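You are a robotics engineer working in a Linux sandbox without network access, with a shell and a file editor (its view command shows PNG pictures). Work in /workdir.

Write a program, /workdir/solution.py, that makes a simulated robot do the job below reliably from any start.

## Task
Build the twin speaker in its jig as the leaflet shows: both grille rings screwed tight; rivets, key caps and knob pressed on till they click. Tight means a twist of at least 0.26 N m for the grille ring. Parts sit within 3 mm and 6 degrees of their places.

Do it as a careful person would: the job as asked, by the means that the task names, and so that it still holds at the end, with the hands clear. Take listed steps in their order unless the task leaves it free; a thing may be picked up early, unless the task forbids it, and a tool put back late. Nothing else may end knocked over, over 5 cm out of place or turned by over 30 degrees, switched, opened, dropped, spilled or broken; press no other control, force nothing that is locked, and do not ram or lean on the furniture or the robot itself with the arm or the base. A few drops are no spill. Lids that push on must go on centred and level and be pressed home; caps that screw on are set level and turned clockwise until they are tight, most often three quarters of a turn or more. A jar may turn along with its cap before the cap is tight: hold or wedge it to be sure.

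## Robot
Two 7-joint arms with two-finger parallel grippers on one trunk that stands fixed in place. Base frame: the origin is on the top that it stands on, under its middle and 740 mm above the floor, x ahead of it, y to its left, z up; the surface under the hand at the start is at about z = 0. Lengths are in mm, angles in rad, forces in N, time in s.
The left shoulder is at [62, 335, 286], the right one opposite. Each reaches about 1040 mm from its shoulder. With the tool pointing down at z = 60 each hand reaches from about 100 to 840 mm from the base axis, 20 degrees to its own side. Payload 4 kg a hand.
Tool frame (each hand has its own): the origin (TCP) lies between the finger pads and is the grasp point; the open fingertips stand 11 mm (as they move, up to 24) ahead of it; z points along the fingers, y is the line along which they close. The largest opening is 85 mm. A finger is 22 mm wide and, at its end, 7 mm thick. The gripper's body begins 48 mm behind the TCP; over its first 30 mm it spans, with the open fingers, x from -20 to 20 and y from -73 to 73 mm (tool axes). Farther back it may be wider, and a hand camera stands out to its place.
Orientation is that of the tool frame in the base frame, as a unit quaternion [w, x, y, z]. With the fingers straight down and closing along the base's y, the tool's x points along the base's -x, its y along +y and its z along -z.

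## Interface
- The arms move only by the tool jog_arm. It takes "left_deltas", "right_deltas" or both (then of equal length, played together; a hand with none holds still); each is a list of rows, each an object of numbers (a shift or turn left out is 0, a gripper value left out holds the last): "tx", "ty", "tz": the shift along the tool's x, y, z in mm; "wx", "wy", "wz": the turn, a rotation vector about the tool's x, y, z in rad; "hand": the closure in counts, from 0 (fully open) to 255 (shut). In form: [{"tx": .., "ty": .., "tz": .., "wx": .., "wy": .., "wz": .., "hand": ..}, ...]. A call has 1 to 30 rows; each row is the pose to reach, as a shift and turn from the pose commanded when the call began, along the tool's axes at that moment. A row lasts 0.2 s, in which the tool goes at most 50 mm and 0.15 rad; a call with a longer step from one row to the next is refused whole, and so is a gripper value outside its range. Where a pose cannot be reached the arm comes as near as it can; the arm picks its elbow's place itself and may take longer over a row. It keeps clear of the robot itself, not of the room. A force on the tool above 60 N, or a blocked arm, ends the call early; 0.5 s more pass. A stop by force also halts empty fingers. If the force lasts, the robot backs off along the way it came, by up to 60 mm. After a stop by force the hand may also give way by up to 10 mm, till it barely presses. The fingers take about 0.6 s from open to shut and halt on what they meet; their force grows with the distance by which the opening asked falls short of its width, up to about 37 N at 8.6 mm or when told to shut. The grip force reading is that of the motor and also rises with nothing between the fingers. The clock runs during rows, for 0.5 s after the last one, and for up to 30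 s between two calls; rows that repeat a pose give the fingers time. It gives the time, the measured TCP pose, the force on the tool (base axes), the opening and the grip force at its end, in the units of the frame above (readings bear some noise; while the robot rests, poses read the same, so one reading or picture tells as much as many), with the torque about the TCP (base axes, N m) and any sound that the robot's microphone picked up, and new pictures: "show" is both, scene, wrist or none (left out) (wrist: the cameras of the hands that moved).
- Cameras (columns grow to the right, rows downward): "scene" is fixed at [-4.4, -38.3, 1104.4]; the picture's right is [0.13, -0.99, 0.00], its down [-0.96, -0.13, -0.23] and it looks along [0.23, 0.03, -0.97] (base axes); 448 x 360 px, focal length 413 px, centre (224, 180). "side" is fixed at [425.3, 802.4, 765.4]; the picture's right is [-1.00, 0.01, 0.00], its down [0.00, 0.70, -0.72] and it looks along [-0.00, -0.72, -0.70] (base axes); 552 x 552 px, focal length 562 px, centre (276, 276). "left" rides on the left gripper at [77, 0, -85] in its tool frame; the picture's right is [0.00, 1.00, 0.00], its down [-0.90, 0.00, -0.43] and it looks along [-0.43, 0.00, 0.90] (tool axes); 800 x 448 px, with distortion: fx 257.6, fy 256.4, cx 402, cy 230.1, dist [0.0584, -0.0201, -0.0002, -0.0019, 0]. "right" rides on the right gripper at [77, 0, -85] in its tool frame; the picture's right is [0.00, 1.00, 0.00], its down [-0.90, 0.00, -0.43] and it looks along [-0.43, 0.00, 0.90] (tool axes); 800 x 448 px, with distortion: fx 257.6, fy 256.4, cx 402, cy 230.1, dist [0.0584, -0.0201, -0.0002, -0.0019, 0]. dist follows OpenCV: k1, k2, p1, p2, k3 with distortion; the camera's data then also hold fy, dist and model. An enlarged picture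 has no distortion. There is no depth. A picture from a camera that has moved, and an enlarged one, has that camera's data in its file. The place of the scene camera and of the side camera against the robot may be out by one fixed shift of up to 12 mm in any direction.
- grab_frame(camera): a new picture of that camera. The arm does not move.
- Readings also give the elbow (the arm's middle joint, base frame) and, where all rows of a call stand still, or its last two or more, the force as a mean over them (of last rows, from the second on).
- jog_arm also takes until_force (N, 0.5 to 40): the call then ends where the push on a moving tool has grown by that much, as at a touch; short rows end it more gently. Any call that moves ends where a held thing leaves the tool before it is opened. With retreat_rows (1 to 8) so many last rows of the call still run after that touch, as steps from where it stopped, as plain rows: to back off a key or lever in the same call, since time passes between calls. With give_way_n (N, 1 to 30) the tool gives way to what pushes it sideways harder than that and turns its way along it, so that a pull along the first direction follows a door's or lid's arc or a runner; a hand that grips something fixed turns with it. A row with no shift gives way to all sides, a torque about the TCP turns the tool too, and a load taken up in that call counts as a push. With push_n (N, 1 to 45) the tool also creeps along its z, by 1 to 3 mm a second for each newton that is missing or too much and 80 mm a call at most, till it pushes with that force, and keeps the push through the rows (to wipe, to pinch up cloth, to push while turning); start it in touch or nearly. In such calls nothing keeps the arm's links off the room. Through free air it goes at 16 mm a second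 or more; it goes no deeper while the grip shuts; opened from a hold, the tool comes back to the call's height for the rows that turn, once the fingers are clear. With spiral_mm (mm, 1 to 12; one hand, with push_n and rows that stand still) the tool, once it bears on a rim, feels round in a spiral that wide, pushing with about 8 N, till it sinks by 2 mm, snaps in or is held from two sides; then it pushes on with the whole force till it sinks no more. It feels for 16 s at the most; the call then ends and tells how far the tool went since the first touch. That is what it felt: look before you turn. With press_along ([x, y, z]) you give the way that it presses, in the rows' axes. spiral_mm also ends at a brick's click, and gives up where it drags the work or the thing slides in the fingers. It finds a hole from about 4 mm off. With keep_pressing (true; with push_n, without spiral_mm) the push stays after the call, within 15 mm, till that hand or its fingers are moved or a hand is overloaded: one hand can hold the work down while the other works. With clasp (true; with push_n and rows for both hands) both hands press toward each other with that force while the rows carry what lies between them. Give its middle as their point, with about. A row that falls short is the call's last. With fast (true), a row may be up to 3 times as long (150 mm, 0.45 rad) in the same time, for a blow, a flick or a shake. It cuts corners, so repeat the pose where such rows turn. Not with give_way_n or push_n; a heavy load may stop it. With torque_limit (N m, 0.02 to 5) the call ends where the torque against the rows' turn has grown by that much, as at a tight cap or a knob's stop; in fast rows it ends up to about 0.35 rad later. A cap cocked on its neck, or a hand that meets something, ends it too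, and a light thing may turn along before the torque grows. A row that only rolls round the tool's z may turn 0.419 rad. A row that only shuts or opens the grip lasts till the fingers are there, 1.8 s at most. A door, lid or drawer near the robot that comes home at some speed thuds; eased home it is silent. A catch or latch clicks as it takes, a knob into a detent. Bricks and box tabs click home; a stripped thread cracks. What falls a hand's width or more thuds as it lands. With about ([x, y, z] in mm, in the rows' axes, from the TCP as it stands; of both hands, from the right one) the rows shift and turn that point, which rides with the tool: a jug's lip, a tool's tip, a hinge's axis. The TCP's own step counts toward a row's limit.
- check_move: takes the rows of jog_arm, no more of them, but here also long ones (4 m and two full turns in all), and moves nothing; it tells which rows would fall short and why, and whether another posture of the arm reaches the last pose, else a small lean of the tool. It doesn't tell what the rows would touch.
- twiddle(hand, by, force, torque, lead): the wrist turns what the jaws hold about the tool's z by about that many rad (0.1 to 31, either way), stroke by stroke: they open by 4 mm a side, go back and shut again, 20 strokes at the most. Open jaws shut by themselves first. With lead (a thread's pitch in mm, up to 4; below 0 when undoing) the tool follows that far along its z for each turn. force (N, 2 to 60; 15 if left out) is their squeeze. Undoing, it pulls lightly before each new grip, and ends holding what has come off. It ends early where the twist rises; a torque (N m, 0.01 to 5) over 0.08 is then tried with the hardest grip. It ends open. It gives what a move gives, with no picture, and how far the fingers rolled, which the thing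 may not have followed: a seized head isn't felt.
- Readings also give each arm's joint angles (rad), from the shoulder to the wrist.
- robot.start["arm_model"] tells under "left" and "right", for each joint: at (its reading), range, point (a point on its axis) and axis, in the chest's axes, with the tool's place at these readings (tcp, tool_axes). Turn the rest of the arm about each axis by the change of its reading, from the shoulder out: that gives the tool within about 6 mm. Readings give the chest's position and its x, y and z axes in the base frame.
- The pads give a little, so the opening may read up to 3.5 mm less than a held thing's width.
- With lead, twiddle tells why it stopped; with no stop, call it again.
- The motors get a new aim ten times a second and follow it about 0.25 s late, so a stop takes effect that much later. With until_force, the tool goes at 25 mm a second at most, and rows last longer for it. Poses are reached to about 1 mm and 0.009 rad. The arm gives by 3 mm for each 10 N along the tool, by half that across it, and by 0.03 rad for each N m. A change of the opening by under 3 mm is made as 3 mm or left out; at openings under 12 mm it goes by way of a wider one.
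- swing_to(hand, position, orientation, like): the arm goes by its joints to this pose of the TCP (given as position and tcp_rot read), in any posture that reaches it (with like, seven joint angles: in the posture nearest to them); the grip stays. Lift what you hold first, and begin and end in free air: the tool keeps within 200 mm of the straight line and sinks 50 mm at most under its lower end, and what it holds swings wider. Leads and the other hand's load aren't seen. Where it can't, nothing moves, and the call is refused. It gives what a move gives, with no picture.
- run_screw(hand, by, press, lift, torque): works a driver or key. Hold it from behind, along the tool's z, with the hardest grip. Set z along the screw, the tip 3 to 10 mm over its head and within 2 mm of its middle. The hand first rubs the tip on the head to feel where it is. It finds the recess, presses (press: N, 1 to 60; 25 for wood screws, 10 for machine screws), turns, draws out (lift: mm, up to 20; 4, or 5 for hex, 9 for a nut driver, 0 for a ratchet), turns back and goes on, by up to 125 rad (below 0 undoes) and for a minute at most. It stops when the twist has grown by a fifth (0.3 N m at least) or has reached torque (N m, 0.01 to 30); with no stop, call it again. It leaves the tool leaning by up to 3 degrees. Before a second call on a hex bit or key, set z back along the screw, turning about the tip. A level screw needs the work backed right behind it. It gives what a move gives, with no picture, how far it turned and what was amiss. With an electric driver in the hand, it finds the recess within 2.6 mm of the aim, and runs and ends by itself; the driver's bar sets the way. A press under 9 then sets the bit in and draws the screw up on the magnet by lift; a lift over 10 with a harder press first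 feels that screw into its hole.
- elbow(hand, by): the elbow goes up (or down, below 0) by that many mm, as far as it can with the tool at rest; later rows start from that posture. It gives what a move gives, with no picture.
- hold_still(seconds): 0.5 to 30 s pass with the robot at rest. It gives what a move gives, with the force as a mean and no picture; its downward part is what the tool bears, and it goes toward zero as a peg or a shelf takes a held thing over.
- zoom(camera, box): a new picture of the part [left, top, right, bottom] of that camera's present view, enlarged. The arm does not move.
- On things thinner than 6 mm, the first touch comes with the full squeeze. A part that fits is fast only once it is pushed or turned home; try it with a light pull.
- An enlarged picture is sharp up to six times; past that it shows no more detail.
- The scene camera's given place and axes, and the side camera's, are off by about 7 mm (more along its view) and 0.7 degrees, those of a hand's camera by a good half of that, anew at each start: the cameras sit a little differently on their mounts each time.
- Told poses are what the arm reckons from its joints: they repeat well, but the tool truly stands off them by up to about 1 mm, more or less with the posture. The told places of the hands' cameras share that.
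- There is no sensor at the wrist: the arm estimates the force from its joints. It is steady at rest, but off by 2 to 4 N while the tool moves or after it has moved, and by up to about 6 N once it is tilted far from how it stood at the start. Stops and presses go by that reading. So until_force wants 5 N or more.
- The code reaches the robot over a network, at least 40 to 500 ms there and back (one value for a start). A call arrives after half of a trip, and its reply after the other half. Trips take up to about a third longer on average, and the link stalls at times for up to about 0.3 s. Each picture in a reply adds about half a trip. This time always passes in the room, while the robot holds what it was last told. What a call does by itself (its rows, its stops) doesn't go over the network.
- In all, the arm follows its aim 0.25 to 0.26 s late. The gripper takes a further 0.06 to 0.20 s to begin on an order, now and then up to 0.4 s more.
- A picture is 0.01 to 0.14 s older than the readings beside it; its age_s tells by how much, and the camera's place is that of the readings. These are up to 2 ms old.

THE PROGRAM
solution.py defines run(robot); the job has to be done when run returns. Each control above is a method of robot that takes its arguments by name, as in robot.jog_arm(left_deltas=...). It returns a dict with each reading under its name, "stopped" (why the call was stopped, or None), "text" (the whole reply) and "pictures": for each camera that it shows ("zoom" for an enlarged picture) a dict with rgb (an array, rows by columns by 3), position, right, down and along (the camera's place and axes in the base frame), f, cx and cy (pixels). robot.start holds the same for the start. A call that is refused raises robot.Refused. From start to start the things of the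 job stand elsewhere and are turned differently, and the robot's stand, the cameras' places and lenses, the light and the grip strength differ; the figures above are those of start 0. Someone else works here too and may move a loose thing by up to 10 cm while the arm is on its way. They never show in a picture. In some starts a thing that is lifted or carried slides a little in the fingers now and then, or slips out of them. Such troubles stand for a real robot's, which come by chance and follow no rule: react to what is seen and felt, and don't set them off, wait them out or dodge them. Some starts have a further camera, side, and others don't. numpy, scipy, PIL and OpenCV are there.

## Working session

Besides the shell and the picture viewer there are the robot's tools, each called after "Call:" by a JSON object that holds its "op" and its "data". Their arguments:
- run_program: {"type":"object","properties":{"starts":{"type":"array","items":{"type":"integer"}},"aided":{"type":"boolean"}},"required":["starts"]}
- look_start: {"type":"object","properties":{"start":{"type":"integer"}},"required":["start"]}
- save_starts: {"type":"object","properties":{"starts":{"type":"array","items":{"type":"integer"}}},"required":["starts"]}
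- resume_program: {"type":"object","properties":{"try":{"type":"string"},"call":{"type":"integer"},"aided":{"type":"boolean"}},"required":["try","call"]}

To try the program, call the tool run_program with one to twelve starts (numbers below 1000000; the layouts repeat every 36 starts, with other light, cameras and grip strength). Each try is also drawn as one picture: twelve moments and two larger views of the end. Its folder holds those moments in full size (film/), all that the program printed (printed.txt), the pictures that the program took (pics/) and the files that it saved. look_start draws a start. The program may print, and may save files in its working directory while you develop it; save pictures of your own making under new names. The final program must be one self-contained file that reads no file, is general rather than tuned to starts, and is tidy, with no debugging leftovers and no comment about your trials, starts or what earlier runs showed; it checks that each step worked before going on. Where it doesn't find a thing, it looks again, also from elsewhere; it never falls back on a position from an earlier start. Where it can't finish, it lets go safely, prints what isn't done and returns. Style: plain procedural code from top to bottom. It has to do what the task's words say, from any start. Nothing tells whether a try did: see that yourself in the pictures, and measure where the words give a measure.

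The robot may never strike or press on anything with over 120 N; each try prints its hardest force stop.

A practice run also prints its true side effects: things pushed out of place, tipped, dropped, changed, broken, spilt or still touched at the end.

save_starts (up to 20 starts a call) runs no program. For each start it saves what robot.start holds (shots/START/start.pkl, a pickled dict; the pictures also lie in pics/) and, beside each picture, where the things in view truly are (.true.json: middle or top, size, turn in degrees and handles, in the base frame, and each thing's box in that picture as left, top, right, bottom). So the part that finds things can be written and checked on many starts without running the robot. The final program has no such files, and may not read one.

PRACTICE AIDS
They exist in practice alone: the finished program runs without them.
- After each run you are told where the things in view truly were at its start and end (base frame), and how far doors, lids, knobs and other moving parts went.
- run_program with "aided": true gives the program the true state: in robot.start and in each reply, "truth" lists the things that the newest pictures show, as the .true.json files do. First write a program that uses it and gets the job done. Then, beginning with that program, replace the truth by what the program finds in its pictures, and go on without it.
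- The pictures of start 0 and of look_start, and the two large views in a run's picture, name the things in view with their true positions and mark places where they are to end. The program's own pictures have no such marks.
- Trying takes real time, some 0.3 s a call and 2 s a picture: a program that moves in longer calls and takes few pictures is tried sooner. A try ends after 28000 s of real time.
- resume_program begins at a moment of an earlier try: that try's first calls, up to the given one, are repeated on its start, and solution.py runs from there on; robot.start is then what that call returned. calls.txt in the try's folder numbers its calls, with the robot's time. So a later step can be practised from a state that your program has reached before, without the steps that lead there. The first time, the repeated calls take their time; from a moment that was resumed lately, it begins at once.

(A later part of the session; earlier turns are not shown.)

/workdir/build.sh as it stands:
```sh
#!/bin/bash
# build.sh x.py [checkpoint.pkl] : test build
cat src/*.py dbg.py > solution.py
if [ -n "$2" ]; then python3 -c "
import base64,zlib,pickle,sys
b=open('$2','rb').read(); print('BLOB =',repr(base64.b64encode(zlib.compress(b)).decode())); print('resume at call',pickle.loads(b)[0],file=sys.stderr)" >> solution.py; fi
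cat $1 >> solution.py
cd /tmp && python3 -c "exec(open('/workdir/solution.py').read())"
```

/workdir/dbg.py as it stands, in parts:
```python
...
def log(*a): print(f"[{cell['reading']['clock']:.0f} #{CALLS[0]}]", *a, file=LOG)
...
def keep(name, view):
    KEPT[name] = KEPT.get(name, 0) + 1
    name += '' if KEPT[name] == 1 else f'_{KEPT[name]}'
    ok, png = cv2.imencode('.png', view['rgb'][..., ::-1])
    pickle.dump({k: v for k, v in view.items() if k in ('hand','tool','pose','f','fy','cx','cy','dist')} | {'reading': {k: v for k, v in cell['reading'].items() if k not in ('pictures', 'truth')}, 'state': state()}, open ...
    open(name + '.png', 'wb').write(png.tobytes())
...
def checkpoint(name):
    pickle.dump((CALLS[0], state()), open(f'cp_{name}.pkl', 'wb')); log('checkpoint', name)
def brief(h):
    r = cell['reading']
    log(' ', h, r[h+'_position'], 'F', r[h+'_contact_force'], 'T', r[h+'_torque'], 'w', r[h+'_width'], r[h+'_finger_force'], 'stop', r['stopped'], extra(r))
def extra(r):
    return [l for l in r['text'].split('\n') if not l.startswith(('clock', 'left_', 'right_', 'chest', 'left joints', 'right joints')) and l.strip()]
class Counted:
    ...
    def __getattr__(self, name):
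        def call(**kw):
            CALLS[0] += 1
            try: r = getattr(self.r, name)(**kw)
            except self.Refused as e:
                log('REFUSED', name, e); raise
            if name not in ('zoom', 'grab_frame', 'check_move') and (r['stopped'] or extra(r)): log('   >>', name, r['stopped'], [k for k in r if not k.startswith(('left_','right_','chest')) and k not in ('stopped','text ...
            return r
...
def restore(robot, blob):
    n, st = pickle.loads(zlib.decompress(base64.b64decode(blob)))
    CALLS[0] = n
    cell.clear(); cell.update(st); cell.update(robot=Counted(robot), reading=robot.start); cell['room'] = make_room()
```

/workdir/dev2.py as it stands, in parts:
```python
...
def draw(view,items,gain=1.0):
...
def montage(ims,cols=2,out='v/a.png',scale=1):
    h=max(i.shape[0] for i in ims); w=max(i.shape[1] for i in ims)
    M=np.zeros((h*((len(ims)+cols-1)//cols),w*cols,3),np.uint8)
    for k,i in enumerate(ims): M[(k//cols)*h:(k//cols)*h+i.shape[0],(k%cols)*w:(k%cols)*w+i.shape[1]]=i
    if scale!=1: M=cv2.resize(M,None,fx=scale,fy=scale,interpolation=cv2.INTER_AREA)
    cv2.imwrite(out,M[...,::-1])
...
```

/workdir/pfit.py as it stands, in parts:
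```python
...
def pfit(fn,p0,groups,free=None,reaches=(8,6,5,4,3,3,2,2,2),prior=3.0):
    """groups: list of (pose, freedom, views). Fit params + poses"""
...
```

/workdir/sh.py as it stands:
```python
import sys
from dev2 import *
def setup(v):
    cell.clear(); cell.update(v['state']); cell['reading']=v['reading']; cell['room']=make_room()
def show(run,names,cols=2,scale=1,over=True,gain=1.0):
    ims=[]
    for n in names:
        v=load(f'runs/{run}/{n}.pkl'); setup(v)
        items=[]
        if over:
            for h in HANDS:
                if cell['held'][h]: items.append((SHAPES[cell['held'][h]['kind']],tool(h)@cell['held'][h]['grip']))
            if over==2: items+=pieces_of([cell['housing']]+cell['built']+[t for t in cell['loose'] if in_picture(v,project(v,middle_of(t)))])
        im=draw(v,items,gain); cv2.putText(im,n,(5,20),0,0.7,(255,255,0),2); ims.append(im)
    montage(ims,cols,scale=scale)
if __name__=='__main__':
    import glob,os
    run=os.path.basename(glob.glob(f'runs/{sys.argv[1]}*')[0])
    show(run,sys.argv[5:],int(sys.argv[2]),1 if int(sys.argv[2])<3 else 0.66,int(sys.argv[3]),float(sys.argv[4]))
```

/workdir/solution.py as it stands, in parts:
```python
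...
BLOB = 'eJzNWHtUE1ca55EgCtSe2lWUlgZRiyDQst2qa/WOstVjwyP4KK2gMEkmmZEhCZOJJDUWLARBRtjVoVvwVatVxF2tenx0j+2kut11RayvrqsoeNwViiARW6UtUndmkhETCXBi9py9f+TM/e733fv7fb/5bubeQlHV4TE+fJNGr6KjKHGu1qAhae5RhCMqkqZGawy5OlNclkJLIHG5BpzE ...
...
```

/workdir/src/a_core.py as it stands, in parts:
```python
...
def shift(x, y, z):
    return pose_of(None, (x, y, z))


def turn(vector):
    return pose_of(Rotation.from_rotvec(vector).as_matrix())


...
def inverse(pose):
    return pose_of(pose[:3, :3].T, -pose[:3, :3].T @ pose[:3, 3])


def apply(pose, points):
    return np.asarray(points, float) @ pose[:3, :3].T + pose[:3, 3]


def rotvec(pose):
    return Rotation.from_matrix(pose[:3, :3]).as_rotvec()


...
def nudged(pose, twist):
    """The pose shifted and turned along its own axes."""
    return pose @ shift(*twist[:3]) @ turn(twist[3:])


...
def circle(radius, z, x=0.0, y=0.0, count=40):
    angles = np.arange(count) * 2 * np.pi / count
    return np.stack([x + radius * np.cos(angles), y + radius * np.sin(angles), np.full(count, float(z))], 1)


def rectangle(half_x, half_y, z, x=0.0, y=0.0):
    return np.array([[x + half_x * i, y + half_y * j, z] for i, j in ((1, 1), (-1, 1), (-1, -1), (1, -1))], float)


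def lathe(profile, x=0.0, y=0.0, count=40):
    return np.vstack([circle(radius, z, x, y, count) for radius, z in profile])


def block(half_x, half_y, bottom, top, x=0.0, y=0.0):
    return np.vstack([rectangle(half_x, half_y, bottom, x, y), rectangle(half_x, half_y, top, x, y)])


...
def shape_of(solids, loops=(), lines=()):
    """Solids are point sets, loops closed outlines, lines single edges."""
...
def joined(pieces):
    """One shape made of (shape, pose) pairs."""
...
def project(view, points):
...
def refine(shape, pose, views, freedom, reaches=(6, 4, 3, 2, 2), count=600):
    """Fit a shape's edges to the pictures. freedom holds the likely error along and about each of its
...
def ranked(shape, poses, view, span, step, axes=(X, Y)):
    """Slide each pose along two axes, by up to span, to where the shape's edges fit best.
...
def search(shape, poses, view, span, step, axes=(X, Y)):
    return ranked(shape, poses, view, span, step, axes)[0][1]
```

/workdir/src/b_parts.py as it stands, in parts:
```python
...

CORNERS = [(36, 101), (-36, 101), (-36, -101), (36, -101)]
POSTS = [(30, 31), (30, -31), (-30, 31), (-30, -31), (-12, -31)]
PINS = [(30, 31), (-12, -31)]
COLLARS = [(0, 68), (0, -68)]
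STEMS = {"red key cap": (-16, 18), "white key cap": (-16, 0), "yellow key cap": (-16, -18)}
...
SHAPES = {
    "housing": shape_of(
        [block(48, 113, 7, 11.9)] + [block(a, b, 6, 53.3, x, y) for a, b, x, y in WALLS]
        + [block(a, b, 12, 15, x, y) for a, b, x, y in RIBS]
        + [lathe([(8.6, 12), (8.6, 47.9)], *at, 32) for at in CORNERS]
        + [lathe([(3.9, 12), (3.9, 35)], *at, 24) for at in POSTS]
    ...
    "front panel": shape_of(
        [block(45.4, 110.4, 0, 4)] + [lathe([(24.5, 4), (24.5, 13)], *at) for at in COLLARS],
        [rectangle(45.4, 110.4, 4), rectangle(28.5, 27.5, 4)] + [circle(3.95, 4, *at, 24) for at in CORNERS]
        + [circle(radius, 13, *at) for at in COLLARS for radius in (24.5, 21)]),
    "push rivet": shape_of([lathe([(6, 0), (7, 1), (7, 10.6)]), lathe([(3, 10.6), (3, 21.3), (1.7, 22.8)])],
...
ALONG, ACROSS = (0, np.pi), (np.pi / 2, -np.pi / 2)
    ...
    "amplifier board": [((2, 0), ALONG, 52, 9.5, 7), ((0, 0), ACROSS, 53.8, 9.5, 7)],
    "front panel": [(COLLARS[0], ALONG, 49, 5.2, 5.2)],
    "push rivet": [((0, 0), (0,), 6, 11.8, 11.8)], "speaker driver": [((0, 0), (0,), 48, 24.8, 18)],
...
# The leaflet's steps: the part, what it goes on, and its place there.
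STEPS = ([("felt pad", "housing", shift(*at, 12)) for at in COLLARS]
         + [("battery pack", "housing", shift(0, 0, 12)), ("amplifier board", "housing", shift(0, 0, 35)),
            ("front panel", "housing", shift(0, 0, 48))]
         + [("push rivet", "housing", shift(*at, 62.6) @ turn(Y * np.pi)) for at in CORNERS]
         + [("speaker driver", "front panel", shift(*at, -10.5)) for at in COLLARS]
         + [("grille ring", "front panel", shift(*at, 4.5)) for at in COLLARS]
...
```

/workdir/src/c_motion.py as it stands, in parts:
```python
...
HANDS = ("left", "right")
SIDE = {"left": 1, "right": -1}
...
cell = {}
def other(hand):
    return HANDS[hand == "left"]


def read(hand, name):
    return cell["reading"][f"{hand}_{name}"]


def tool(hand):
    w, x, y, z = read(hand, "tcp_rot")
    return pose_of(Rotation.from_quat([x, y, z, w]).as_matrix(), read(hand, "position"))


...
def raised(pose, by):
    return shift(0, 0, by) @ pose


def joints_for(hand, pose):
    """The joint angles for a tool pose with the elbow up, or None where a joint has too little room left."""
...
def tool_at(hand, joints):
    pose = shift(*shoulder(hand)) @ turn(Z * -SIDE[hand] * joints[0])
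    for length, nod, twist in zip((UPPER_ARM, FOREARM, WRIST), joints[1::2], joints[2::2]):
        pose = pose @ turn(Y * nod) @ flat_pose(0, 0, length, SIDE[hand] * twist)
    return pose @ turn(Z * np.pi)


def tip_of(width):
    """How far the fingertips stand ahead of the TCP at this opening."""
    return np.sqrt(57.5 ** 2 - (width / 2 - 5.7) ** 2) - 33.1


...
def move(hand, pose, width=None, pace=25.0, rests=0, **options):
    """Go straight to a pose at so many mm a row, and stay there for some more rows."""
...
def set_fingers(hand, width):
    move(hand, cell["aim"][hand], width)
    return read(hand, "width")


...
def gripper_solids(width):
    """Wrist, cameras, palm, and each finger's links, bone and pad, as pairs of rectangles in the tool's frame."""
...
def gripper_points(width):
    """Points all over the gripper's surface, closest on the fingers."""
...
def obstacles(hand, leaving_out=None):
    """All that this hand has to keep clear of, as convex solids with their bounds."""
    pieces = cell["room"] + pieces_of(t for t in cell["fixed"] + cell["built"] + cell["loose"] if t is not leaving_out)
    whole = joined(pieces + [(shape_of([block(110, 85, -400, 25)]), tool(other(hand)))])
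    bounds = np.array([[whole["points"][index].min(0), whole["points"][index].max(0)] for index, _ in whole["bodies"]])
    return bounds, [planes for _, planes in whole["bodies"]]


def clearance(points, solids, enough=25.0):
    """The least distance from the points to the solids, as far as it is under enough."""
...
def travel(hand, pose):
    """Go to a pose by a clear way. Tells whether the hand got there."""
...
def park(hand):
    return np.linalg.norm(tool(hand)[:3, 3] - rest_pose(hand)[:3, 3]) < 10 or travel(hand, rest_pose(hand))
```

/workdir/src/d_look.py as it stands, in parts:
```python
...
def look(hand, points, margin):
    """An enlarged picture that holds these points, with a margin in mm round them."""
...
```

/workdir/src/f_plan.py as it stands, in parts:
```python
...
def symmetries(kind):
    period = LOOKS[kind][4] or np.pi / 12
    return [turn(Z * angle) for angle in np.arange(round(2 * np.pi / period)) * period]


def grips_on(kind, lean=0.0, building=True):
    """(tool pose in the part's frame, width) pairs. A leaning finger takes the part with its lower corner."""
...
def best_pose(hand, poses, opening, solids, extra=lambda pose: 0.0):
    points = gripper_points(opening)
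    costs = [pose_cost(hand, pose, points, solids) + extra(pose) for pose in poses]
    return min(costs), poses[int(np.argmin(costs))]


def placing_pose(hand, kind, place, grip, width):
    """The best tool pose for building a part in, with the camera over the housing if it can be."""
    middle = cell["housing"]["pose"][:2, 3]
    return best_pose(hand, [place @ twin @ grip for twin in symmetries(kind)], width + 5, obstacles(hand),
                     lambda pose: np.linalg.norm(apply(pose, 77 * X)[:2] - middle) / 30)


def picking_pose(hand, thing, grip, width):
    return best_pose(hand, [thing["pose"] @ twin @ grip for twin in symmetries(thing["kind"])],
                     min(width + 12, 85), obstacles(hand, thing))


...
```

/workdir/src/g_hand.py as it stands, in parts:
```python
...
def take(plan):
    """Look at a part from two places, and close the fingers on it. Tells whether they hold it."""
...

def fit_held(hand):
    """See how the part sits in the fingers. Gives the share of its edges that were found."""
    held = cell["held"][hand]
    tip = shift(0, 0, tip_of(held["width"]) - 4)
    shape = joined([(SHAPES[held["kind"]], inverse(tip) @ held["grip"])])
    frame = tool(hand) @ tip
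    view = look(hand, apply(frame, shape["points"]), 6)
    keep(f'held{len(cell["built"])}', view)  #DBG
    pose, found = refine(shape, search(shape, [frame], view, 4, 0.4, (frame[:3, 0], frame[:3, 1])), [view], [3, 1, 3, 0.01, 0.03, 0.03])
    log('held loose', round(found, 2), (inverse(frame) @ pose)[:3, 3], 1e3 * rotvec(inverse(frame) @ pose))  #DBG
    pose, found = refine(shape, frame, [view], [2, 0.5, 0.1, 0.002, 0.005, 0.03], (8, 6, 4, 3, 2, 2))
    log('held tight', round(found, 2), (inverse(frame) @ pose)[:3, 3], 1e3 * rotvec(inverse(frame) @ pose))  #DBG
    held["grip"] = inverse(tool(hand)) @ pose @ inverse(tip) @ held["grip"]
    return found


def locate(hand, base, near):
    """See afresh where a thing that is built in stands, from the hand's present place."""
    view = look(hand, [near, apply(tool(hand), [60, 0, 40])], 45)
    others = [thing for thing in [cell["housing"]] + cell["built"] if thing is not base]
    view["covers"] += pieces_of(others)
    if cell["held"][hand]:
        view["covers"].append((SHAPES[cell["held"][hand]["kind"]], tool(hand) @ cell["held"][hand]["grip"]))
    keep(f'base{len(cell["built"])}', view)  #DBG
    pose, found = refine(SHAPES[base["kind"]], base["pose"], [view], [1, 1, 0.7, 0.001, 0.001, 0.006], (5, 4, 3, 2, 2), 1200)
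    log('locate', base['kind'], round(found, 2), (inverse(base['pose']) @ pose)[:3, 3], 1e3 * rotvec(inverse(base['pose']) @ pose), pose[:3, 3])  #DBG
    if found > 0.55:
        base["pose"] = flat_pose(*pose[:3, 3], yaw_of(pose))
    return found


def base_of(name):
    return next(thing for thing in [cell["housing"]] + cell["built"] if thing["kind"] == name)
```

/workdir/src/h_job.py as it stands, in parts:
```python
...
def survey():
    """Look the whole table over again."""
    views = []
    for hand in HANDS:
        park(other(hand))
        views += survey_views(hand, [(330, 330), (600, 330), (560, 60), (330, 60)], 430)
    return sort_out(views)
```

```bash
cd /workdir && python3 - <<'EOF'
p='src/b_parts.py'; s=open(p).read()
s=s.replace("COLLARS = [(0, 68), (0, -68)]","POCKETS = [(0, 68), (0, -68)]\nCOLLARS = [(0, 66.15), (0, -66.15)]")
s=s.replace('''        [block(45.4, 110.4, 0, 4)] + [lathe([(24.5, 4), (24.5, 13)], *at) for at in COLLARS],
        [rectangle(45.4, 110.4, 4), rectangle(28.5, 27.5, 4)] + [circle(3.95, 4, *at, 24) for at in CORNERS]
        + [circle(radius, 13, *at) for at in COLLARS for radius in (24.5, 21)]),''','''        [block(45.35, 110.5, 0, 4.6)] + [lathe([(24.4, 4.6), (24.4, 12.75)], *at) for at in COLLARS],
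        [rectangle(45.35, 110.5, 4.6), rectangle(28.6, 27.6, 4.6)] + [circle(4, 4.6, *at, 24) for at in CORNERS]
        + [circle(radius, 12.75, *at) for at in COLLARS for radius in (24.4, 21.4)]),''')
s=s.replace("CORNERS = [(36, 101), (-36, 101), (-36, -101), (36, -101)]","CORNERS = [(36, 101.1), (-36, 101.1), (-36, -101.1), (36, -101.1)]")
s=s.replace('shift(*at, 12)) for at in COLLARS]','shift(*at, 12)) for at in POCKETS]')
s=s.replace('"front panel": [(COLLARS[0], ALONG, 49, 5.2, 5.2)]','"front panel": [(COLLARS[0], ALONG, 48.8, 5.6, 5.6)]')
s=s.replace("shift(*at, 62.6)","shift(*at, 63.2)")
open(p,'w').write(s)
p='src/g_hand.py'; s=open(p).read()
a=s.index("def fit_held"); b=s.index("def locate")
s=s[:a]+'''def fit_held(hand):
    """See how the part sits in the fingers, where it may have slid or turned. Gives the share of its edges that were found."""
    held = cell["held"][hand]
    tip = shift(0, 0, tip_of(held["width"]) - 4)
    shape = joined([(SHAPES[held["kind"]], inverse(tip) @ held["grip"])])
    frame = tool(hand) @ tip
    view = look(hand, apply(frame, shape["points"]), 8)
    keep(f'held{len(cell["built"])}', view)  #DBG
    down = frame[2, :3] * -1
    yaws = (-0.04, 0, 0.04) if held["kind"] == "front panel" else (0,)
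    starts = [nudged(frame, [*(slide * down), 0, nod, yaw]) for slide in (0, 2.5, 5) for nod in np.arange(-3, 4) * 0.06 for yaw in yaws]
    starts = [frame] + [pose for _, pose in ranked(shape, starts, view, 3, 0.75, (frame[:3, 0], frame[:3, 1]))[:4]]
    pose, found = max((refine(shape, start, [view], [3, 1, 3, 0.03, 0.1, 0.05], (9, 6, 4, 3, 2, 2)) for start in starts), key=lambda fit: fit[1])
    log('held', round(found, 2), (inverse(frame) @ pose)[:3, 3], 1e3 * rotvec(inverse(frame) @ pose))  #DBG
    if found > 0.55:
        held["grip"] = inverse(tool(hand)) @ pose @ inverse(tip) @ held["grip"]
    return found


'''+s[b:]
open(p,'w').write(s)
p='dbg.py'; s=open(p).read()
s=s.replace("""r[h+'_finger_force'], 'stop', r['stopped'], extra(r))""","""r[h+'_finger_force'])""")
s=s.replace("""log('   >>', name, r['stopped'], [k for k in r if not k.startswith(('left_','right_','chest')) and k not in ('stopped','text','pictures','clock')], extra(r))""","""log('   >>', name, [e.replace('the force on the tool changed by as much as was asked; the commanded pose now lies on the row\\'s line, as far along as the tool got', 'UNTIL') for e in extra(r)], {k: r[k] for k in r if not k.startswith(('left','right','chest','stopped')) and k not in ('text','pictures','clock','truth')} or '')""")
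open(p,'w').write(s)
EOF
cat > x4.py <<'EOF'
def hand_over(giver):
    taker, held = other(giver), cell['held'][giver]
    meet = shift(*cell['housing']['pose'][:2, 3], 0) @ shift(140, 0, 125) @ turn(X * -SIDE[giver] * np.pi / 2)
    cost, pose = best_pose(giver, [meet @ twin @ inverse(held['grip']) for twin in symmetries(held['kind'])], held['width'], obstacles(giver), lambda pose: -20 * pose[2, 0])
    log('meet', cost, travel(giver, pose)); brief(giver)
    fit_held(giver)
    part = tool(giver) @ held['grip']
    grip = shift(0, 0, 7.5 - tip_of(14))
    grasp = max((part @ twin @ grip for twin in symmetries(held['kind'])), key=lambda pose: pose[2, 0])
    set_fingers(taker, 26)
    log('taker', travel(taker, grasp @ shift(0, 0, -40))); brief(taker)
    keep('meet', look(taker, [part[:3, 3]], 35))
    move(taker, grasp, pace=3, until_force=8); log('in', (inverse(grasp) @ tool(taker))[:3, 3]); brief(taker)
    keep('meet', look(taker, [part[:3, 3]], 35))
    set_fingers(taker, 0); brief(taker); brief(giver)
    set_fingers(giver, 24); brief(taker); brief(giver)
    cell['held'][taker] = dict(held, grip=inverse(grasp) @ part, width=14); cell['held'][giver] = None
    move(giver, cell['aim'][giver] @ shift(0, 0, -50)); brief(taker)
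    log('park', park(giver))
    return taker
def press_place(hand, step, mode):
    kind, on, seat = step
    base = base_of(on); held = cell['held'][hand]
    cost, pose = placing_pose(hand, kind, base['pose'] @ seat, inverse(held['grip']), held['width'])
    twin = inverse(base['pose'] @ seat) @ pose @ held['grip']
    up = 25
    log('place cost', cost, travel(hand, raised(pose, up))); brief(hand)
    fit_held(hand); locate(hand, base, (base['pose'] @ seat)[:3, 3])
    goal = base['pose'] @ seat @ twin @ inverse(held['grip'])
    move(hand, raised(goal, 16), pace=10); log('above', (inverse(raised(goal, 16)) @ tool(hand))[:3, 3])
    if mode == 0:
        move(hand, raised(goal, -4), pace=1, until_force=6); log('touch', (inverse(goal) @ tool(hand))[:3, 3]); brief(hand)
        for f in (10, 18, 26):
            move(hand, cell['aim'][hand], rests=7, push_n=f); log('push', f, (inverse(goal) @ tool(hand))[:3, 3]); brief(hand)
    else:
        move(hand, raised(goal, 12), pace=1, until_force=6); log('touch', (inverse(goal) @ tool(hand))[:3, 3]); brief(hand)
        move(hand, cell['aim'][hand], rests=7, push_n=26, spiral_mm=3); log('spiral', (inverse(goal) @ tool(hand))[:3, 3]); brief(hand)
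    keep('pressed', look(hand, [(base['pose'] @ seat)[:3, 3]], 25))
    set_fingers(hand, held['width'] + 6); brief(hand)
    thing = {'kind': kind, 'pose': base['pose'] @ seat}
    cell['held'][hand] = None; cell['built'].append(thing)
    move(hand, raised(goal, up + 15), pace=10); brief(hand)
    locate(hand, thing, thing['pose'][:3, 3])
def run(robot):
    restore(robot, BLOB)
    cell['built'][-1]['pose'] = cell['housing']['pose'] @ shift(0, 0, 48.3)
    for mode, step in enumerate(STEPS[5:7]):
        for attempt in range(3):
            plans = []
            for th in cell['loose']:
                if th['kind'] == step[0]:
                    for hand in HANDS:
                        for grip, width in grips_on(step[0]):
                            cost, pose = picking_pose(hand, th, grip, width)
                            plans.append({"cost": cost, "hand": hand, "thing": th, "grip": inverse(th["pose"]) @ pose, "width": width})
            plan = min(plans, key=lambda p: p['cost']); hand = plan['hand']; log('plan', hand, plan['cost']); park(other(hand))
            if take(plan): break
            survey()
        hand = hand_over(hand); checkpoint(f'h{mode}')
        press_place(hand, step, mode); checkpoint(len(cell['built']))
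EOF
sed -i 's/base\["pose"\] = flat_pose(\*pose\[:3, 3\], yaw_of(pose))/base["pose"] = shift(*(pose - base["pose"])[:3, 3]) @ base["pose"] @ turn(Z * rotvec(inverse(base["pose"]) @ pose)[2])/' src/g_hand.py
./build.sh x4.py runs/015_start0/cp_5.pkl
```

```text
resume at call 181
```

Call:
{"op": "resume_program", "data": {"try": "015_start0", "call": 181}}

```text
start 0: the program ran to its end; ended at 685 s after 131 calls; force stops 0; side effects: none; picture: runs/016_start0/film.png
truly, at the start (base frame, mm): battery pack middle [297.0, 313.0, 10.0], turned -171.0 degrees; felt pad middle [266.0, 193.0, 8.0], turned -100.0 degrees; felt pad middle [294.0, 420.0, 8.0], turned -179.0 degrees; amplifier board middle [450.0, 133.0, 15.0], turned -14.0 degrees; front panel middle [546.0, 370.0, 7.0], turned 32.0 degrees; speaker driver middle [417.0, -44.0, 17.0], turned -75.0 degrees; speaker driver middle [500.0, -112.0, 17.0], turned -98.0 degrees; grille ring middle [557.0, -287.0, 10.0], turned -39.0 degrees; grille ring middle [406.0, -303.0, 10.0], turned -127.0 degrees; push rivet middle [390.0, -213.0, 12.0], turned -45.0 degrees; push rivet middle [516.0, -182.0, 12.0], turned -54.0 degrees; push rivet middle [567.0, -392.0, 12.0], turned -92.0 degrees; push rivet middle [199.0, -321.0, 12.0], turned 57.0 degrees; red key cap middle [479.0, -234.0, 6.0], turned -27.0 degrees; white key cap middle [503.0, 59.0, 6.0], turned 39.0 degrees; yellow key cap middle [244.0, -188.0, 6.0], turned -67.0 degrees
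truly, at the end (base frame, mm): battery pack middle [309.0, -11.0, 22.0], turned 89.0 degrees; felt pad middle [310.0, 57.0, 20.0], turned 90.0 degrees; felt pad middle [310.0, -79.0, 20.0], turned 90.0 degrees; amplifier board middle [310.0, -11.0, 50.0], turned -89.0 degrees; front panel middle [310.0, -10.0, 55.0], turned 90.0 degrees; speaker driver middle [417.0, -44.0, 17.0], turned -75.0 degrees; speaker driver middle [500.0, -112.0, 17.0], turned -98.0 degrees; grille ring middle [557.0, -287.0, 10.0], turned -39.0 degrees; grille ring middle [406.0, -303.0, 10.0], turned -127.0 degrees; push rivet middle [390.0, -213.0, 12.0], turned -45.0 degrees; push rivet middle [516.0, -183.0, 12.0], turned -67.0 degrees; push rivet middle [345.0, 91.0, 53.0], turned -42.0 degrees; push rivet middle [199.0, -321.0, 12.0], turned 57.0 degrees; red key cap middle [479.0, -234.0, 6.0], turned -27.0 degrees; white key cap middle [503.0, 59.0, 6.0], turned 39.0 degrees; yellow key cap middle [244.0, -188.0, 6.0], turned -67.0 degrees
```

```bash
cd /workdir && cat runs/016_start0/log.txt | cut -c1-330; ls runs/016_start0 | grep png | tr '\n' ' '
```

```text
[404 #181] plan right 2.875273893271385
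[412 #184] look1 push rivet 0.76 [0.11 0.51 0.  ]
[415 #186] look2 push rivet 0.55 0.19 [-0.01  0.   -0.09] [ 566.11 -391.46   -0.09]
[446 #204] survey [('rack', [450.0, -94.0, 8.0], 0.78), ('grille ring', [557.0, -287.0, 10.0], 0.99), ('grille ring', [406.0, -303.0, 10.0], 0.96), ('speaker driver', [417.0, -44.0, 16.0], 0.89), ('speaker driver', [500.0, -111.0, 16.0], 0.89), ('red key cap', [479.0, -233.0, 6.0], 1.0), ('yellow key cap', [244.0, -188.0, 6.0], 
[446 #204] plan right 2.8759414002368717
[453 #206] look1 push rivet 0.77 [-0.31 -0.31  0.  ]
[455 #208] look2 push rivet 0.77 0.73 [0.03 0.23 0.42] [ 566.3  -391.86    0.42]
[458 #209] down None [-0.6  -0.16  0.16]
[458 #209]   right [565.7, -391.7, 36.4] F [0.5, -0.6, 1.6] T [0.08, 0.01, 0.16] w 18.4 0.1
[460 #210]   right [565.7, -391.7, 36.5] F [0.5, -0.5, 1.7] T [0.04, 0.04, 0.16] w 6.0 34.9
[461 #211]   right [566.6, -391.4, 67.3] F [0.7, -0.4, 0.9] T [0.09, 0.08, -0.15] w 6.0 35.1
[463 #213]    >> swing_to ['the right wrist leant on something, up to 5 N'] {'the right wrist leant on something, up to 5 N': ''}
[476 #214] meet -12.291612862630394 True
[476 #214]   right [450.5, -46.2, 124.5] F [-1.1, -2.8, -1.3] T [0.11, -0.34, 0.2] w 6.0 34.9
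[476 #215] held 0.95 [-0.77  0.06  0.75] [5.87 6.43 0.41]
[489 #218] taker True
[489 #218]   left [450.3, 47.1, 125.6] F [0.3, 0.2, -1.8] T [-0.74, -0.19, 0.08] w 25.7 0.1
[493 #220] in [-0.08  0.56  0.61]
[493 #220]   left [449.7, 6.8, 124.3] F [2.4, -1.3, -1.0] T [-0.51, -0.3, -0.22] w 25.7 0.1
[495 #222]   left [449.8, 7.0, 124.2] F [2.8, -1.0, -1.1] T [-0.51, -0.3, -0.23] w 13.3 36.5
[495 #222]   right [450.4, -46.3, 124.5] F [-1.3, -3.0, -1.3] T [0.08, -0.35, 0.13] w 6.0 35.1
[496 #223]   left [449.7, 6.9, 124.1] F [2.6, -1.0, -1.1] T [-0.51, -0.3, -0.24] w 13.3 37.0
[496 #223]   right [450.4, -46.3, 124.5] F [-1.0, -2.9, -1.3] T [0.09, -0.36, 0.15] w 24.0 0.0
[497 #224]   left [449.6, 6.9, 124.1] F [2.6, -1.2, -1.1] T [-0.52, -0.31, -0.24] w 13.3 37.1
[507 #225] park True
[507 #225] checkpoint h0
[519 #228] place cost 8.956609666974362 True
[519 #228]   left [346.7, 90.7, 104.5] F [0.7, 3.7, 0.4] T [-0.53, 0.18, 0.02] w 13.3 36.8
[519 #229] held 0.78 [0.21 0.07 0.37] [-4.91 11.68 -1.65]
[519 #230] locate housing 1.0 [-0.33 -0.24  0.04] [-0.01 -0.01  1.18] [309.81 -10.24  -0.37]
[521 #231] above [ 0.01 -0.3   0.09]
[521 #232]    >> jog_arm ['stopped in row 18 (left hand): UNTIL'] 
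[526 #232] touch [ 0.03 -0.12 -2.11]
[526 #232]   left [346.0, 90.7, 82.2] F [-1.0, 0.7, 0.4] T [-0.22, -0.17, -0.03] w 13.3 37.2
[528 #233] push 10 [ 0.1  -0.65 -1.81]
[528 #233]   left [346.5, 90.5, 81.9] F [-2.6, 2.6, 9.4] T [-0.26, -0.12, -0.05] w 13.3 37.0
[528 #234]    >> jog_arm ['heard: snap'] {'heard': 'snap'}
[530 #234] push 18 [-0.04 -0.81 -0.51]
[530 #234]   left [346.7, 90.6, 80.6] F [-4.2, 3.7, 18.0] T [-0.26, -0.11, 0.08] w 13.3 36.8
[533 #235] push 26 [-0.09 -1.01 -0.4 ]
[533 #235]   left [346.9, 90.6, 80.5] F [-6.5, 5.5, 27.7] T [-0.22, -0.08, 0.08] w 13.3 37.0
[535 #237]   left [346.7, 90.8, 80.5] F [0.0, 0.8, -0.8] T [-0.42, -0.08, 0.0] w 20.1 0.0
[537 #238]   left [345.7, 90.8, 109.2] F [0.6, 2.5, -1.0] T [-0.49, 0.13, -0.33] w 20.4 0.0
[537 #239] locate push rivet 0.78 [-0.57  0.44 -0.16] [-0. -0. -0.] [346.53  91.25  62.99]
[537 #239] checkpoint 6
[537 #239] plan right 3.1542630807914662
[544 #242] look1 push rivet 0.85 [-0.89 -1.55  0.  ]
[546 #244] look2 push rivet 0.58 0.3 [0.01 0.   0.04] [ 515.49 -181.78    0.04]
[578 #262] survey [('rack', [450.0, -95.0, 8.0], 0.78), ('grille ring', [557.0, -287.0, 10.0], 0.99), ('grille ring', [407.0, -303.0, 10.0], 0.96), ('speaker driver', [417.0, -43.0, 16.0], 0.93), ('speaker driver', [500.0, -112.0, 16.0], 0.85), ('red key cap', [479.0, -233.0, 6.0], 1.0), ('yellow key cap', [244.0, -188.0, 6.0], 
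[578 #262] plan right 3.1566985896531077
[588 #264] look1 push rivet 0.43 [-0.56 -0.12  0.  ]
[619 #282] survey [('rack', [450.0, -94.0, 8.0], 0.8), ('grille ring', [556.0, -287.0, 10.0], 0.99), ('grille ring', [406.0, -303.0, 10.0], 0.97), ('speaker driver', [417.0, -43.0, 16.0], 0.95), ('speaker driver', [501.0, -112.0, 16.0], 0.86), ('red key cap', [478.0, -233.0, 6.0], 0.99), ('yellow key cap', [243.0, -188.0, 6.0], 
[619 #282] plan right 3.155465877998987
[629 #284] look1 push rivet 0.88 [-1.02 -1.38  0.  ]
[631 #286] look2 push rivet 0.91 0.9 [-0.03 -0.02 -0.37] [ 515.79 -182.56   -0.37]
[634 #287] down None [ 0.35 -0.08  0.07]
[634 #287]   right [515.8, -182.2, 35.7] F [-0.1, -1.5, 1.9] T [0.17, -0.09, 0.2] w 18.0 0.0
[635 #288]   right [515.9, -182.2, 36.1] F [-0.1, -1.5, 2.1] T [0.17, -0.09, 0.22] w 6.0 35.3
[637 #289]   right [515.2, -182.6, 66.4] F [0.7, -0.8, -0.2] T [-0.14, 0.08, -0.14] w 6.0 35.1
[638 #291] REFUSED swing_to it found no way there; nothing moved
[638 #291] meet -12.309068330456682 False
[638 #291]   right [515.1, -182.7, 170.0] F [0.1, -1.1, 1.0] T [0.08, -0.03, -0.19] w 6.0 35.0
[638 #292] held 0.87 [ 0.19  0.06 -0.19] [ 6.06  0.53 -0.52]
[641 #293] taker False
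[641 #293]   left [400.3, 460.6, 344.7] F [-0.7, 0.2, 0.1] T [-0.1, -0.17, -0.04] w 26.0 0.0
[641 #295]    >> jog_arm ['left hand out of reach, approached as far as the arm can: row 9 (row 9: joint 4 at its end (1 is at the shoulder); short by 19.0 mm and 0.087 rad)'] 
[650 #295] in [ 202.46 -430.15  163.9 ]
[650 #295]   left [431.4, 284.7, 282.6] F [-2.1, -0.3, 0.4] T [-0.21, -0.28, -0.27] w 26.0 0.1
[651 #297]   left [431.6, 284.8, 283.1] F [-2.1, -0.3, 0.3] T [-0.22, -0.3, -0.28] w 0.0 27.9
[651 #297]   right [515.3, -182.8, 170.1] F [-0.3, -2.1, 1.2] T [0.14, -0.07, -0.05] w 6.0 35.3
[651 #298]    >> jog_arm ['heard: thud'] {'heard': 'thud'}
[653 #298]   left [431.6, 284.8, 283.0] F [-2.3, -0.2, 0.3] T [-0.23, -0.32, -0.28] w 0.0 27.7
[653 #298]   right [515.4, -182.8, 170.1] F [-0.3, -2.1, 1.3] T [0.14, -0.07, -0.05] w 24.0 0.1
[654 #299]   left [431.6, 284.8, 283.0] F [-2.3, -0.2, 0.3] T [-0.23, -0.32, -0.28] w 0.0 28.0
[657 #300] park True
[657 #300] checkpoint h1
[666 #303] place cost 8.926725459404206 True
[666 #303]   left [273.3, 91.1, 104.6] F [-0.5, 1.2, 1.3] T [-0.2, -0.03, 0.04] w 0.0 27.8
[666 #304] held 0.12 [ 0.8  -0.08  0.5 ] [ 1.12 14.39 -0.2 ]
[666 #305] locate housing 0.99 [ 0.15  0.22 -0.07] [-0.    0.01 -1.66] [309.96 -10.02  -0.44]
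[668 #306] above [-0.   -0.03  0.35]
[670 #307] touch [ -0.    -0.03 -12.45]
[670 #307]   left [274.3, 91.2, 92.1] F [-2.2, 2.5, -0.1] T [-0.38, -0.4, -0.07] w 0.0 27.6
[670 #308]    >> jog_arm ['the left tool went since the first touch: [-3.9, -7.8, -0.9]'] {'the left tool went since the first touch': [-3.9, -7.8, -0.9]}
[681 #308] spiral [6.97 6.06 2.75]
[681 #308]   left [270.2, 82.9, 76.9] F [4.7, 1.8, 6.3] T [-0.51, 0.05, -0.08] w 0.0 28.0
[683 #310]   left [270.5, 83.2, 77.9] F [1.1, 3.1, 2.4] T [-0.74, 0.04, 0.07] w 20.1 0.0
[685 #311]   left [270.4, 92.6, 115.9] F [0.2, -0.5, -0.4] T [-0.01, 0.09, -0.2] w 20.1 0.0
[685 #312] locate push rivet 0.2 [-0.06 -0.45  0.14] [ 0. -0.  0.] [274.34  90.73  62.63]
[685 #312] checkpoint 7
base5.png base6.png base6_2.png base7.png film.png held5.png held5_2.png held6.png held6_2.png meet.png meet_2.png meet_3.png meet_4.png pressed.png pressed_2.png take5a.png take5a_2.png take5b.png take5b_2.png take6a.png take6a_2.png take6a_3.png take6b.png take6b_2.png 
```

```bash
cd /workdir && python3 sh.py 016 3 2 1.3 take5a take5b take5b_2 take6a take6b take6a_2 held5 meet meet_2 held5_2 pressed base6
```

```text
(no output)
```

View /workdir/v/a.png

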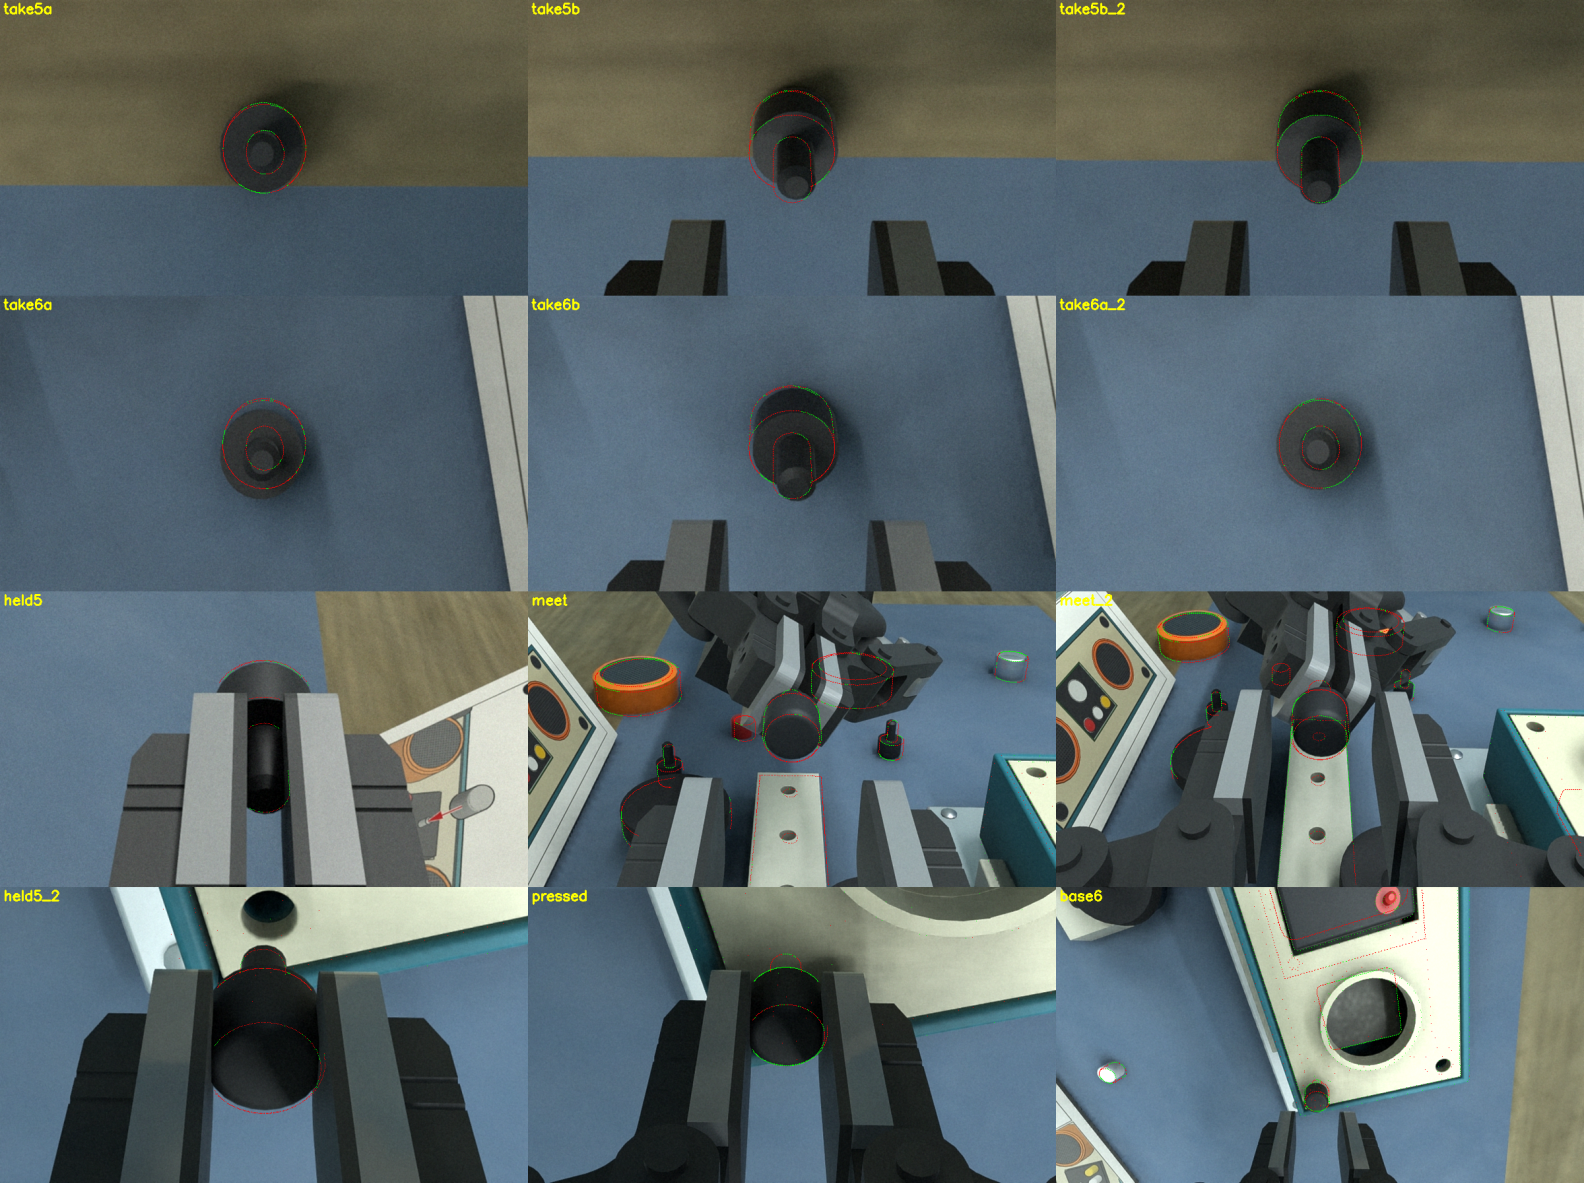

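```bash
cd /workdir && cat > t14.py <<'EOF'
from pfit import *
G=[];vs=[]
for n in ['take5a_2','take5b_2','take6a_3','take6b_2','take5b','take6b']:
    v=view('016',n); th=min((t for t in cell['loose'] if t['kind']=='push rivet'),key=lambda t:np.linalg.norm(t['pose'][:2,3]-v['tool'][:2,3]))
    p=search(SHAPES['push rivet'],[th['pose']],v,3,0.2); G.append((p,[2,2,0,0,0,0],[v])); vs.append(v)
for n,h in (('held5_2','left'),('meet','right'),('meet_2','right'),('held5','right')):
    v=view('016',n); p=tool(h)@cell['held'][h]['grip']; v['covers'].append((shape_of(gripper_solids(read(h,'width'))[6:]), tool(h))); p=search(SHAPES['push rivet'],[p],v,2,0.2,(p[:3,0],p[:3,1])); G.append((p,[1,1,0.5,.01,.01,0],[v])); vs.append(v)
def riv(R,H,r0,z0,r,L,rt,ct):
    return shape_of([lathe([(r0,0),(R,z0),(R,H)]),lathe([(r,H),(r,L-ct),(rt,L)])],[circle(R,H),circle((R+r0)/2+.15,z0/2-.15)])
shape,poses=pfit(riv,dict(R=6.8,H=10.6,r0=5.8,z0=1,r=3,L=22.8,rt=1.7,ct=1.5),G,reaches=(8,6,5,4,3,3,3),prior=0.5)
ims=[]
for v,p in zip(vs,poses):
    im=draw(v,[(shape,p)],1.8); c=project(v,apply(p,[0,0,11])).astype(int); x=np.clip(c[0]-150,0,500); y=np.clip(c[1]-150,0,148); ims.append(im[y:y+300,x:x+300])
montage(ims,5)
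v=view('016','take5b_2'); hand='right'
a=raised(tool(hand),10); m=view('016','held5'); b=tool(hand); print(read(hand,'joint angles'),joints_for(hand,b))
print([ (t['kind'],t['pose'][:3,3]) for t in cell['fixed']])
for h in (70,100,130,170):
    ends=[raised(e,max(h-e[2,3],0)) for e in (a,b)]; f,l=(joints_for(hand,e) for e in ends); print(h,f,l)
    print([round(clearance(apply(tool_at(hand,f+s*(l-f)),gripper_points(6)),obstacles(hand),60)) for s in np.linspace(0,1,15)])
    print([round(tool_at(hand,f+s*(l-f))[2,3]) for s in np.linspace(0,1,15)])
EOF
python3 t14.py; sed -n '209,216p' runs/016_start0/calls.txt
```

```text
found 0.8804313352362829 {'R': 7.05, 'H': 9.78, 'r0': 6.46, 'z0': 0.33, 'r': 3.0, 'L': 22.43, 'rt': 1.6, 'ct': 1.79}
   [ 566.25 -392.1     0.  ] [-0.13  0.08  0.  ] [0. 0. 0.]
   [ 565.65 -391.86    0.  ] [-0.42  0.03  0.  ] [0. 0. 0.]
   [ 515.82 -182.58    0.  ] [-0.03 -0.02  0.  ] [0. 0. 0.]
   [ 515.74 -182.77    0.  ] [-0.08 -0.43  0.  ] [0. 0. 0.]
   [ 566.27 -392.07    0.  ] [-0.45 -0.01  0.  ] [0. 0. 0.]
   [ 515.91 -182.74    0.  ] [-0.18 -0.35  0.  ] [0. 0. 0.]
   [346.55  90.6   86.39] [-0.45  0.19  1.23] [ 0.14  8.05 -0.01]
   [450.49 -11.54 124.58] [-0.51  0.31  2.07] [-4.56 -1.5  -0.01]
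   [450.05 -11.59 124.4 ] [-0.76  0.33  2.01] [-12.62  -9.7   -0.03]
   [450.9   -9.27 123.88] [-1.12  0.07 -0.95] [-1.66 -7.53  0.  ]
[-0.082, 1.199, -0.019, 1.943, -1.492, 1.555, -2.618] [-0.07  1.2   0.    1.94 -1.5   1.57 -2.62]
[('housing', array([310.14, -10.  ,  -0.41])), ('jig', array([309.61, -10.36,   0.04])), ('leaflet', array([553.61, -10.36,   0.04]))]
70 [-0.12  0.72  0.    1.59 -0.    0.83  0.12] [-0.07  1.2   0.    1.94 -1.5   1.57 -2.62]
[60, 36, 24, 23, 18, 14, 14, 0, 14, 16, 21, 25, 18, 24, 24]
[81, 61, 47, 38, 35, 37, 43, 52, 63, 76, 88, 100, 110, 119, 125]
100 [-0.12  0.69  0.    1.57 -0.    0.88  0.12] [-0.07  1.2   0.    1.94 -1.5   1.57 -2.62]
[60, 49, 30, 27, 24, 19, 19, 7, 16, 21, 25, 28, 19, 25, 24]
[100, 78, 63, 53, 49, 50, 55, 62, 72, 83, 94, 105, 114, 121, 125]
130 [-0.12  0.65  0.    1.54 -0.    0.95  0.12] [-0.07  1.18  0.    1.95 -1.5   1.57 -2.62]
[60, 60, 51, 48, 38, 36, 33, 23, 25, 27, 35, 32, 26, 31, 27]
[130, 106, 89, 78, 72, 71, 74, 80, 89, 98, 108, 116, 123, 128, 130]
170 [-0.12  0.6   0.    1.49 -0.    1.06  0.12] [-0.07  1.08  0.    1.99 -1.5   1.58 -2.68]
[60, 60, 60, 60, 60, 60, 48, 45, 51, 56, 51, 50, 51, 52, 60]
[170, 146, 128, 116, 110, 109, 112, 118, 127, 136, 146, 155, 162, 168, 170]
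209 458.3 s jog_arm
210 459.8 s jog_arm
211 461.4 s jog_arm
212 462.8 s jog_arm
213 475.2 s swing_to
214 476.2 s jog_arm
215 476.6 s zoom
216 478.3 s jog_arm
```

View /workdir/v/a.png

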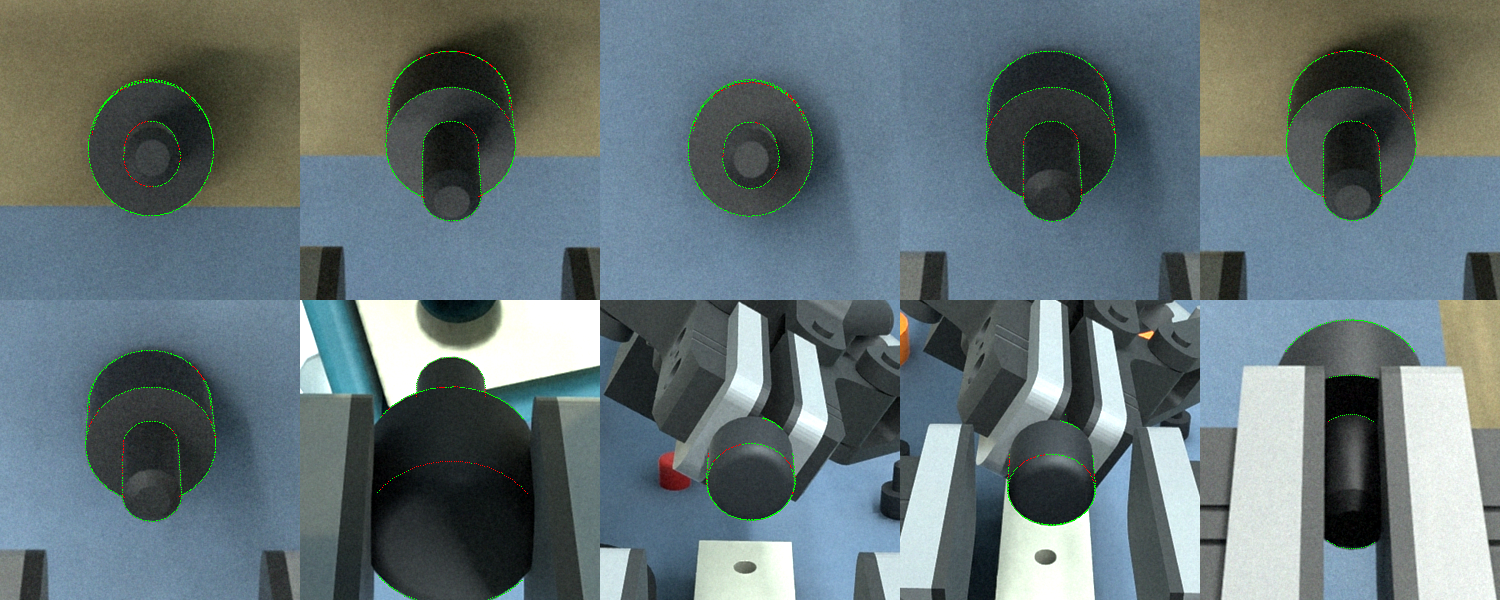

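```bash
cd /workdir && python3 - <<'EOF'
s=open('t14.py').read().split("v=view('016','take5b_2'); hand")[0]
s=s.replace("""def riv(R,H,r0,z0,r,L,rt,ct):
    return shape_of([lathe([(r0,0),(R,z0),(R,H)]),lathe([(r,H),(r,L-ct),(rt,L)])],[circle(R,H),circle((R+r0)/2+.15,z0/2-.15)])""","""def riv(R,H,f,r,rt,ct,L=23):
    return shape_of([lathe([(R-f,0),(R-.29*f,.29*f),(R,f),(R,H)]),lathe([(r,H),(r,L-ct),(rt,L)])],[circle(R,H),circle(rt,L)])""")
s=s.replace("dict(R=6.8,H=10.6,r0=5.8,z0=1,r=3,L=22.8,rt=1.7,ct=1.5)","dict(R=7,H=11,f=2,r=3,rt=1.7,ct=1.5)").replace("[2,2,0,0,0,0]","[2,2,0.5,0,0,0]")
open('t14.py','w').write(s)
EOF
python3 t14.py
```

```text
found 0.8906333630686887 {'R': 6.98, 'H': 10.97, 'f': 1.76, 'r': 2.98, 'rt': 1.8, 'ct': 1.3}
   [ 566.32 -392.09    0.3 ] [-0.06  0.09  0.3 ] [0. 0. 0.]
   [ 566.58 -391.83    0.57] [0.51 0.06 0.57] [0. 0. 0.]
   [ 515.85 -182.45    0.78] [0.01 0.11 0.78] [0. 0. 0.]
   [ 515.85 -182.25   -0.2 ] [ 0.03  0.09 -0.2 ] [0. 0. 0.]
   [ 566.79 -392.05   -0.19] [ 0.08  0.01 -0.19] [0. 0. 0.]
   [ 516.12 -181.86    0.49] [0.03 0.52 0.49] [0. 0. 0.]
   [346.6   90.74  87.27] [-0.59  0.26  0.35] [ 1.27 11.27 -0.01]
   [450.47  -9.84 124.82] [-0.3   0.19  0.37] [-0.85  3.41 -0.  ]
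   [450.   -10.26 124.55] [-0.62  0.28  0.68] [-0.39  0.21 -0.  ]
   [450.43  -9.51 124.63] [-0.24  0.1  -0.71] [-1.32 -2.77  0.  ]
```

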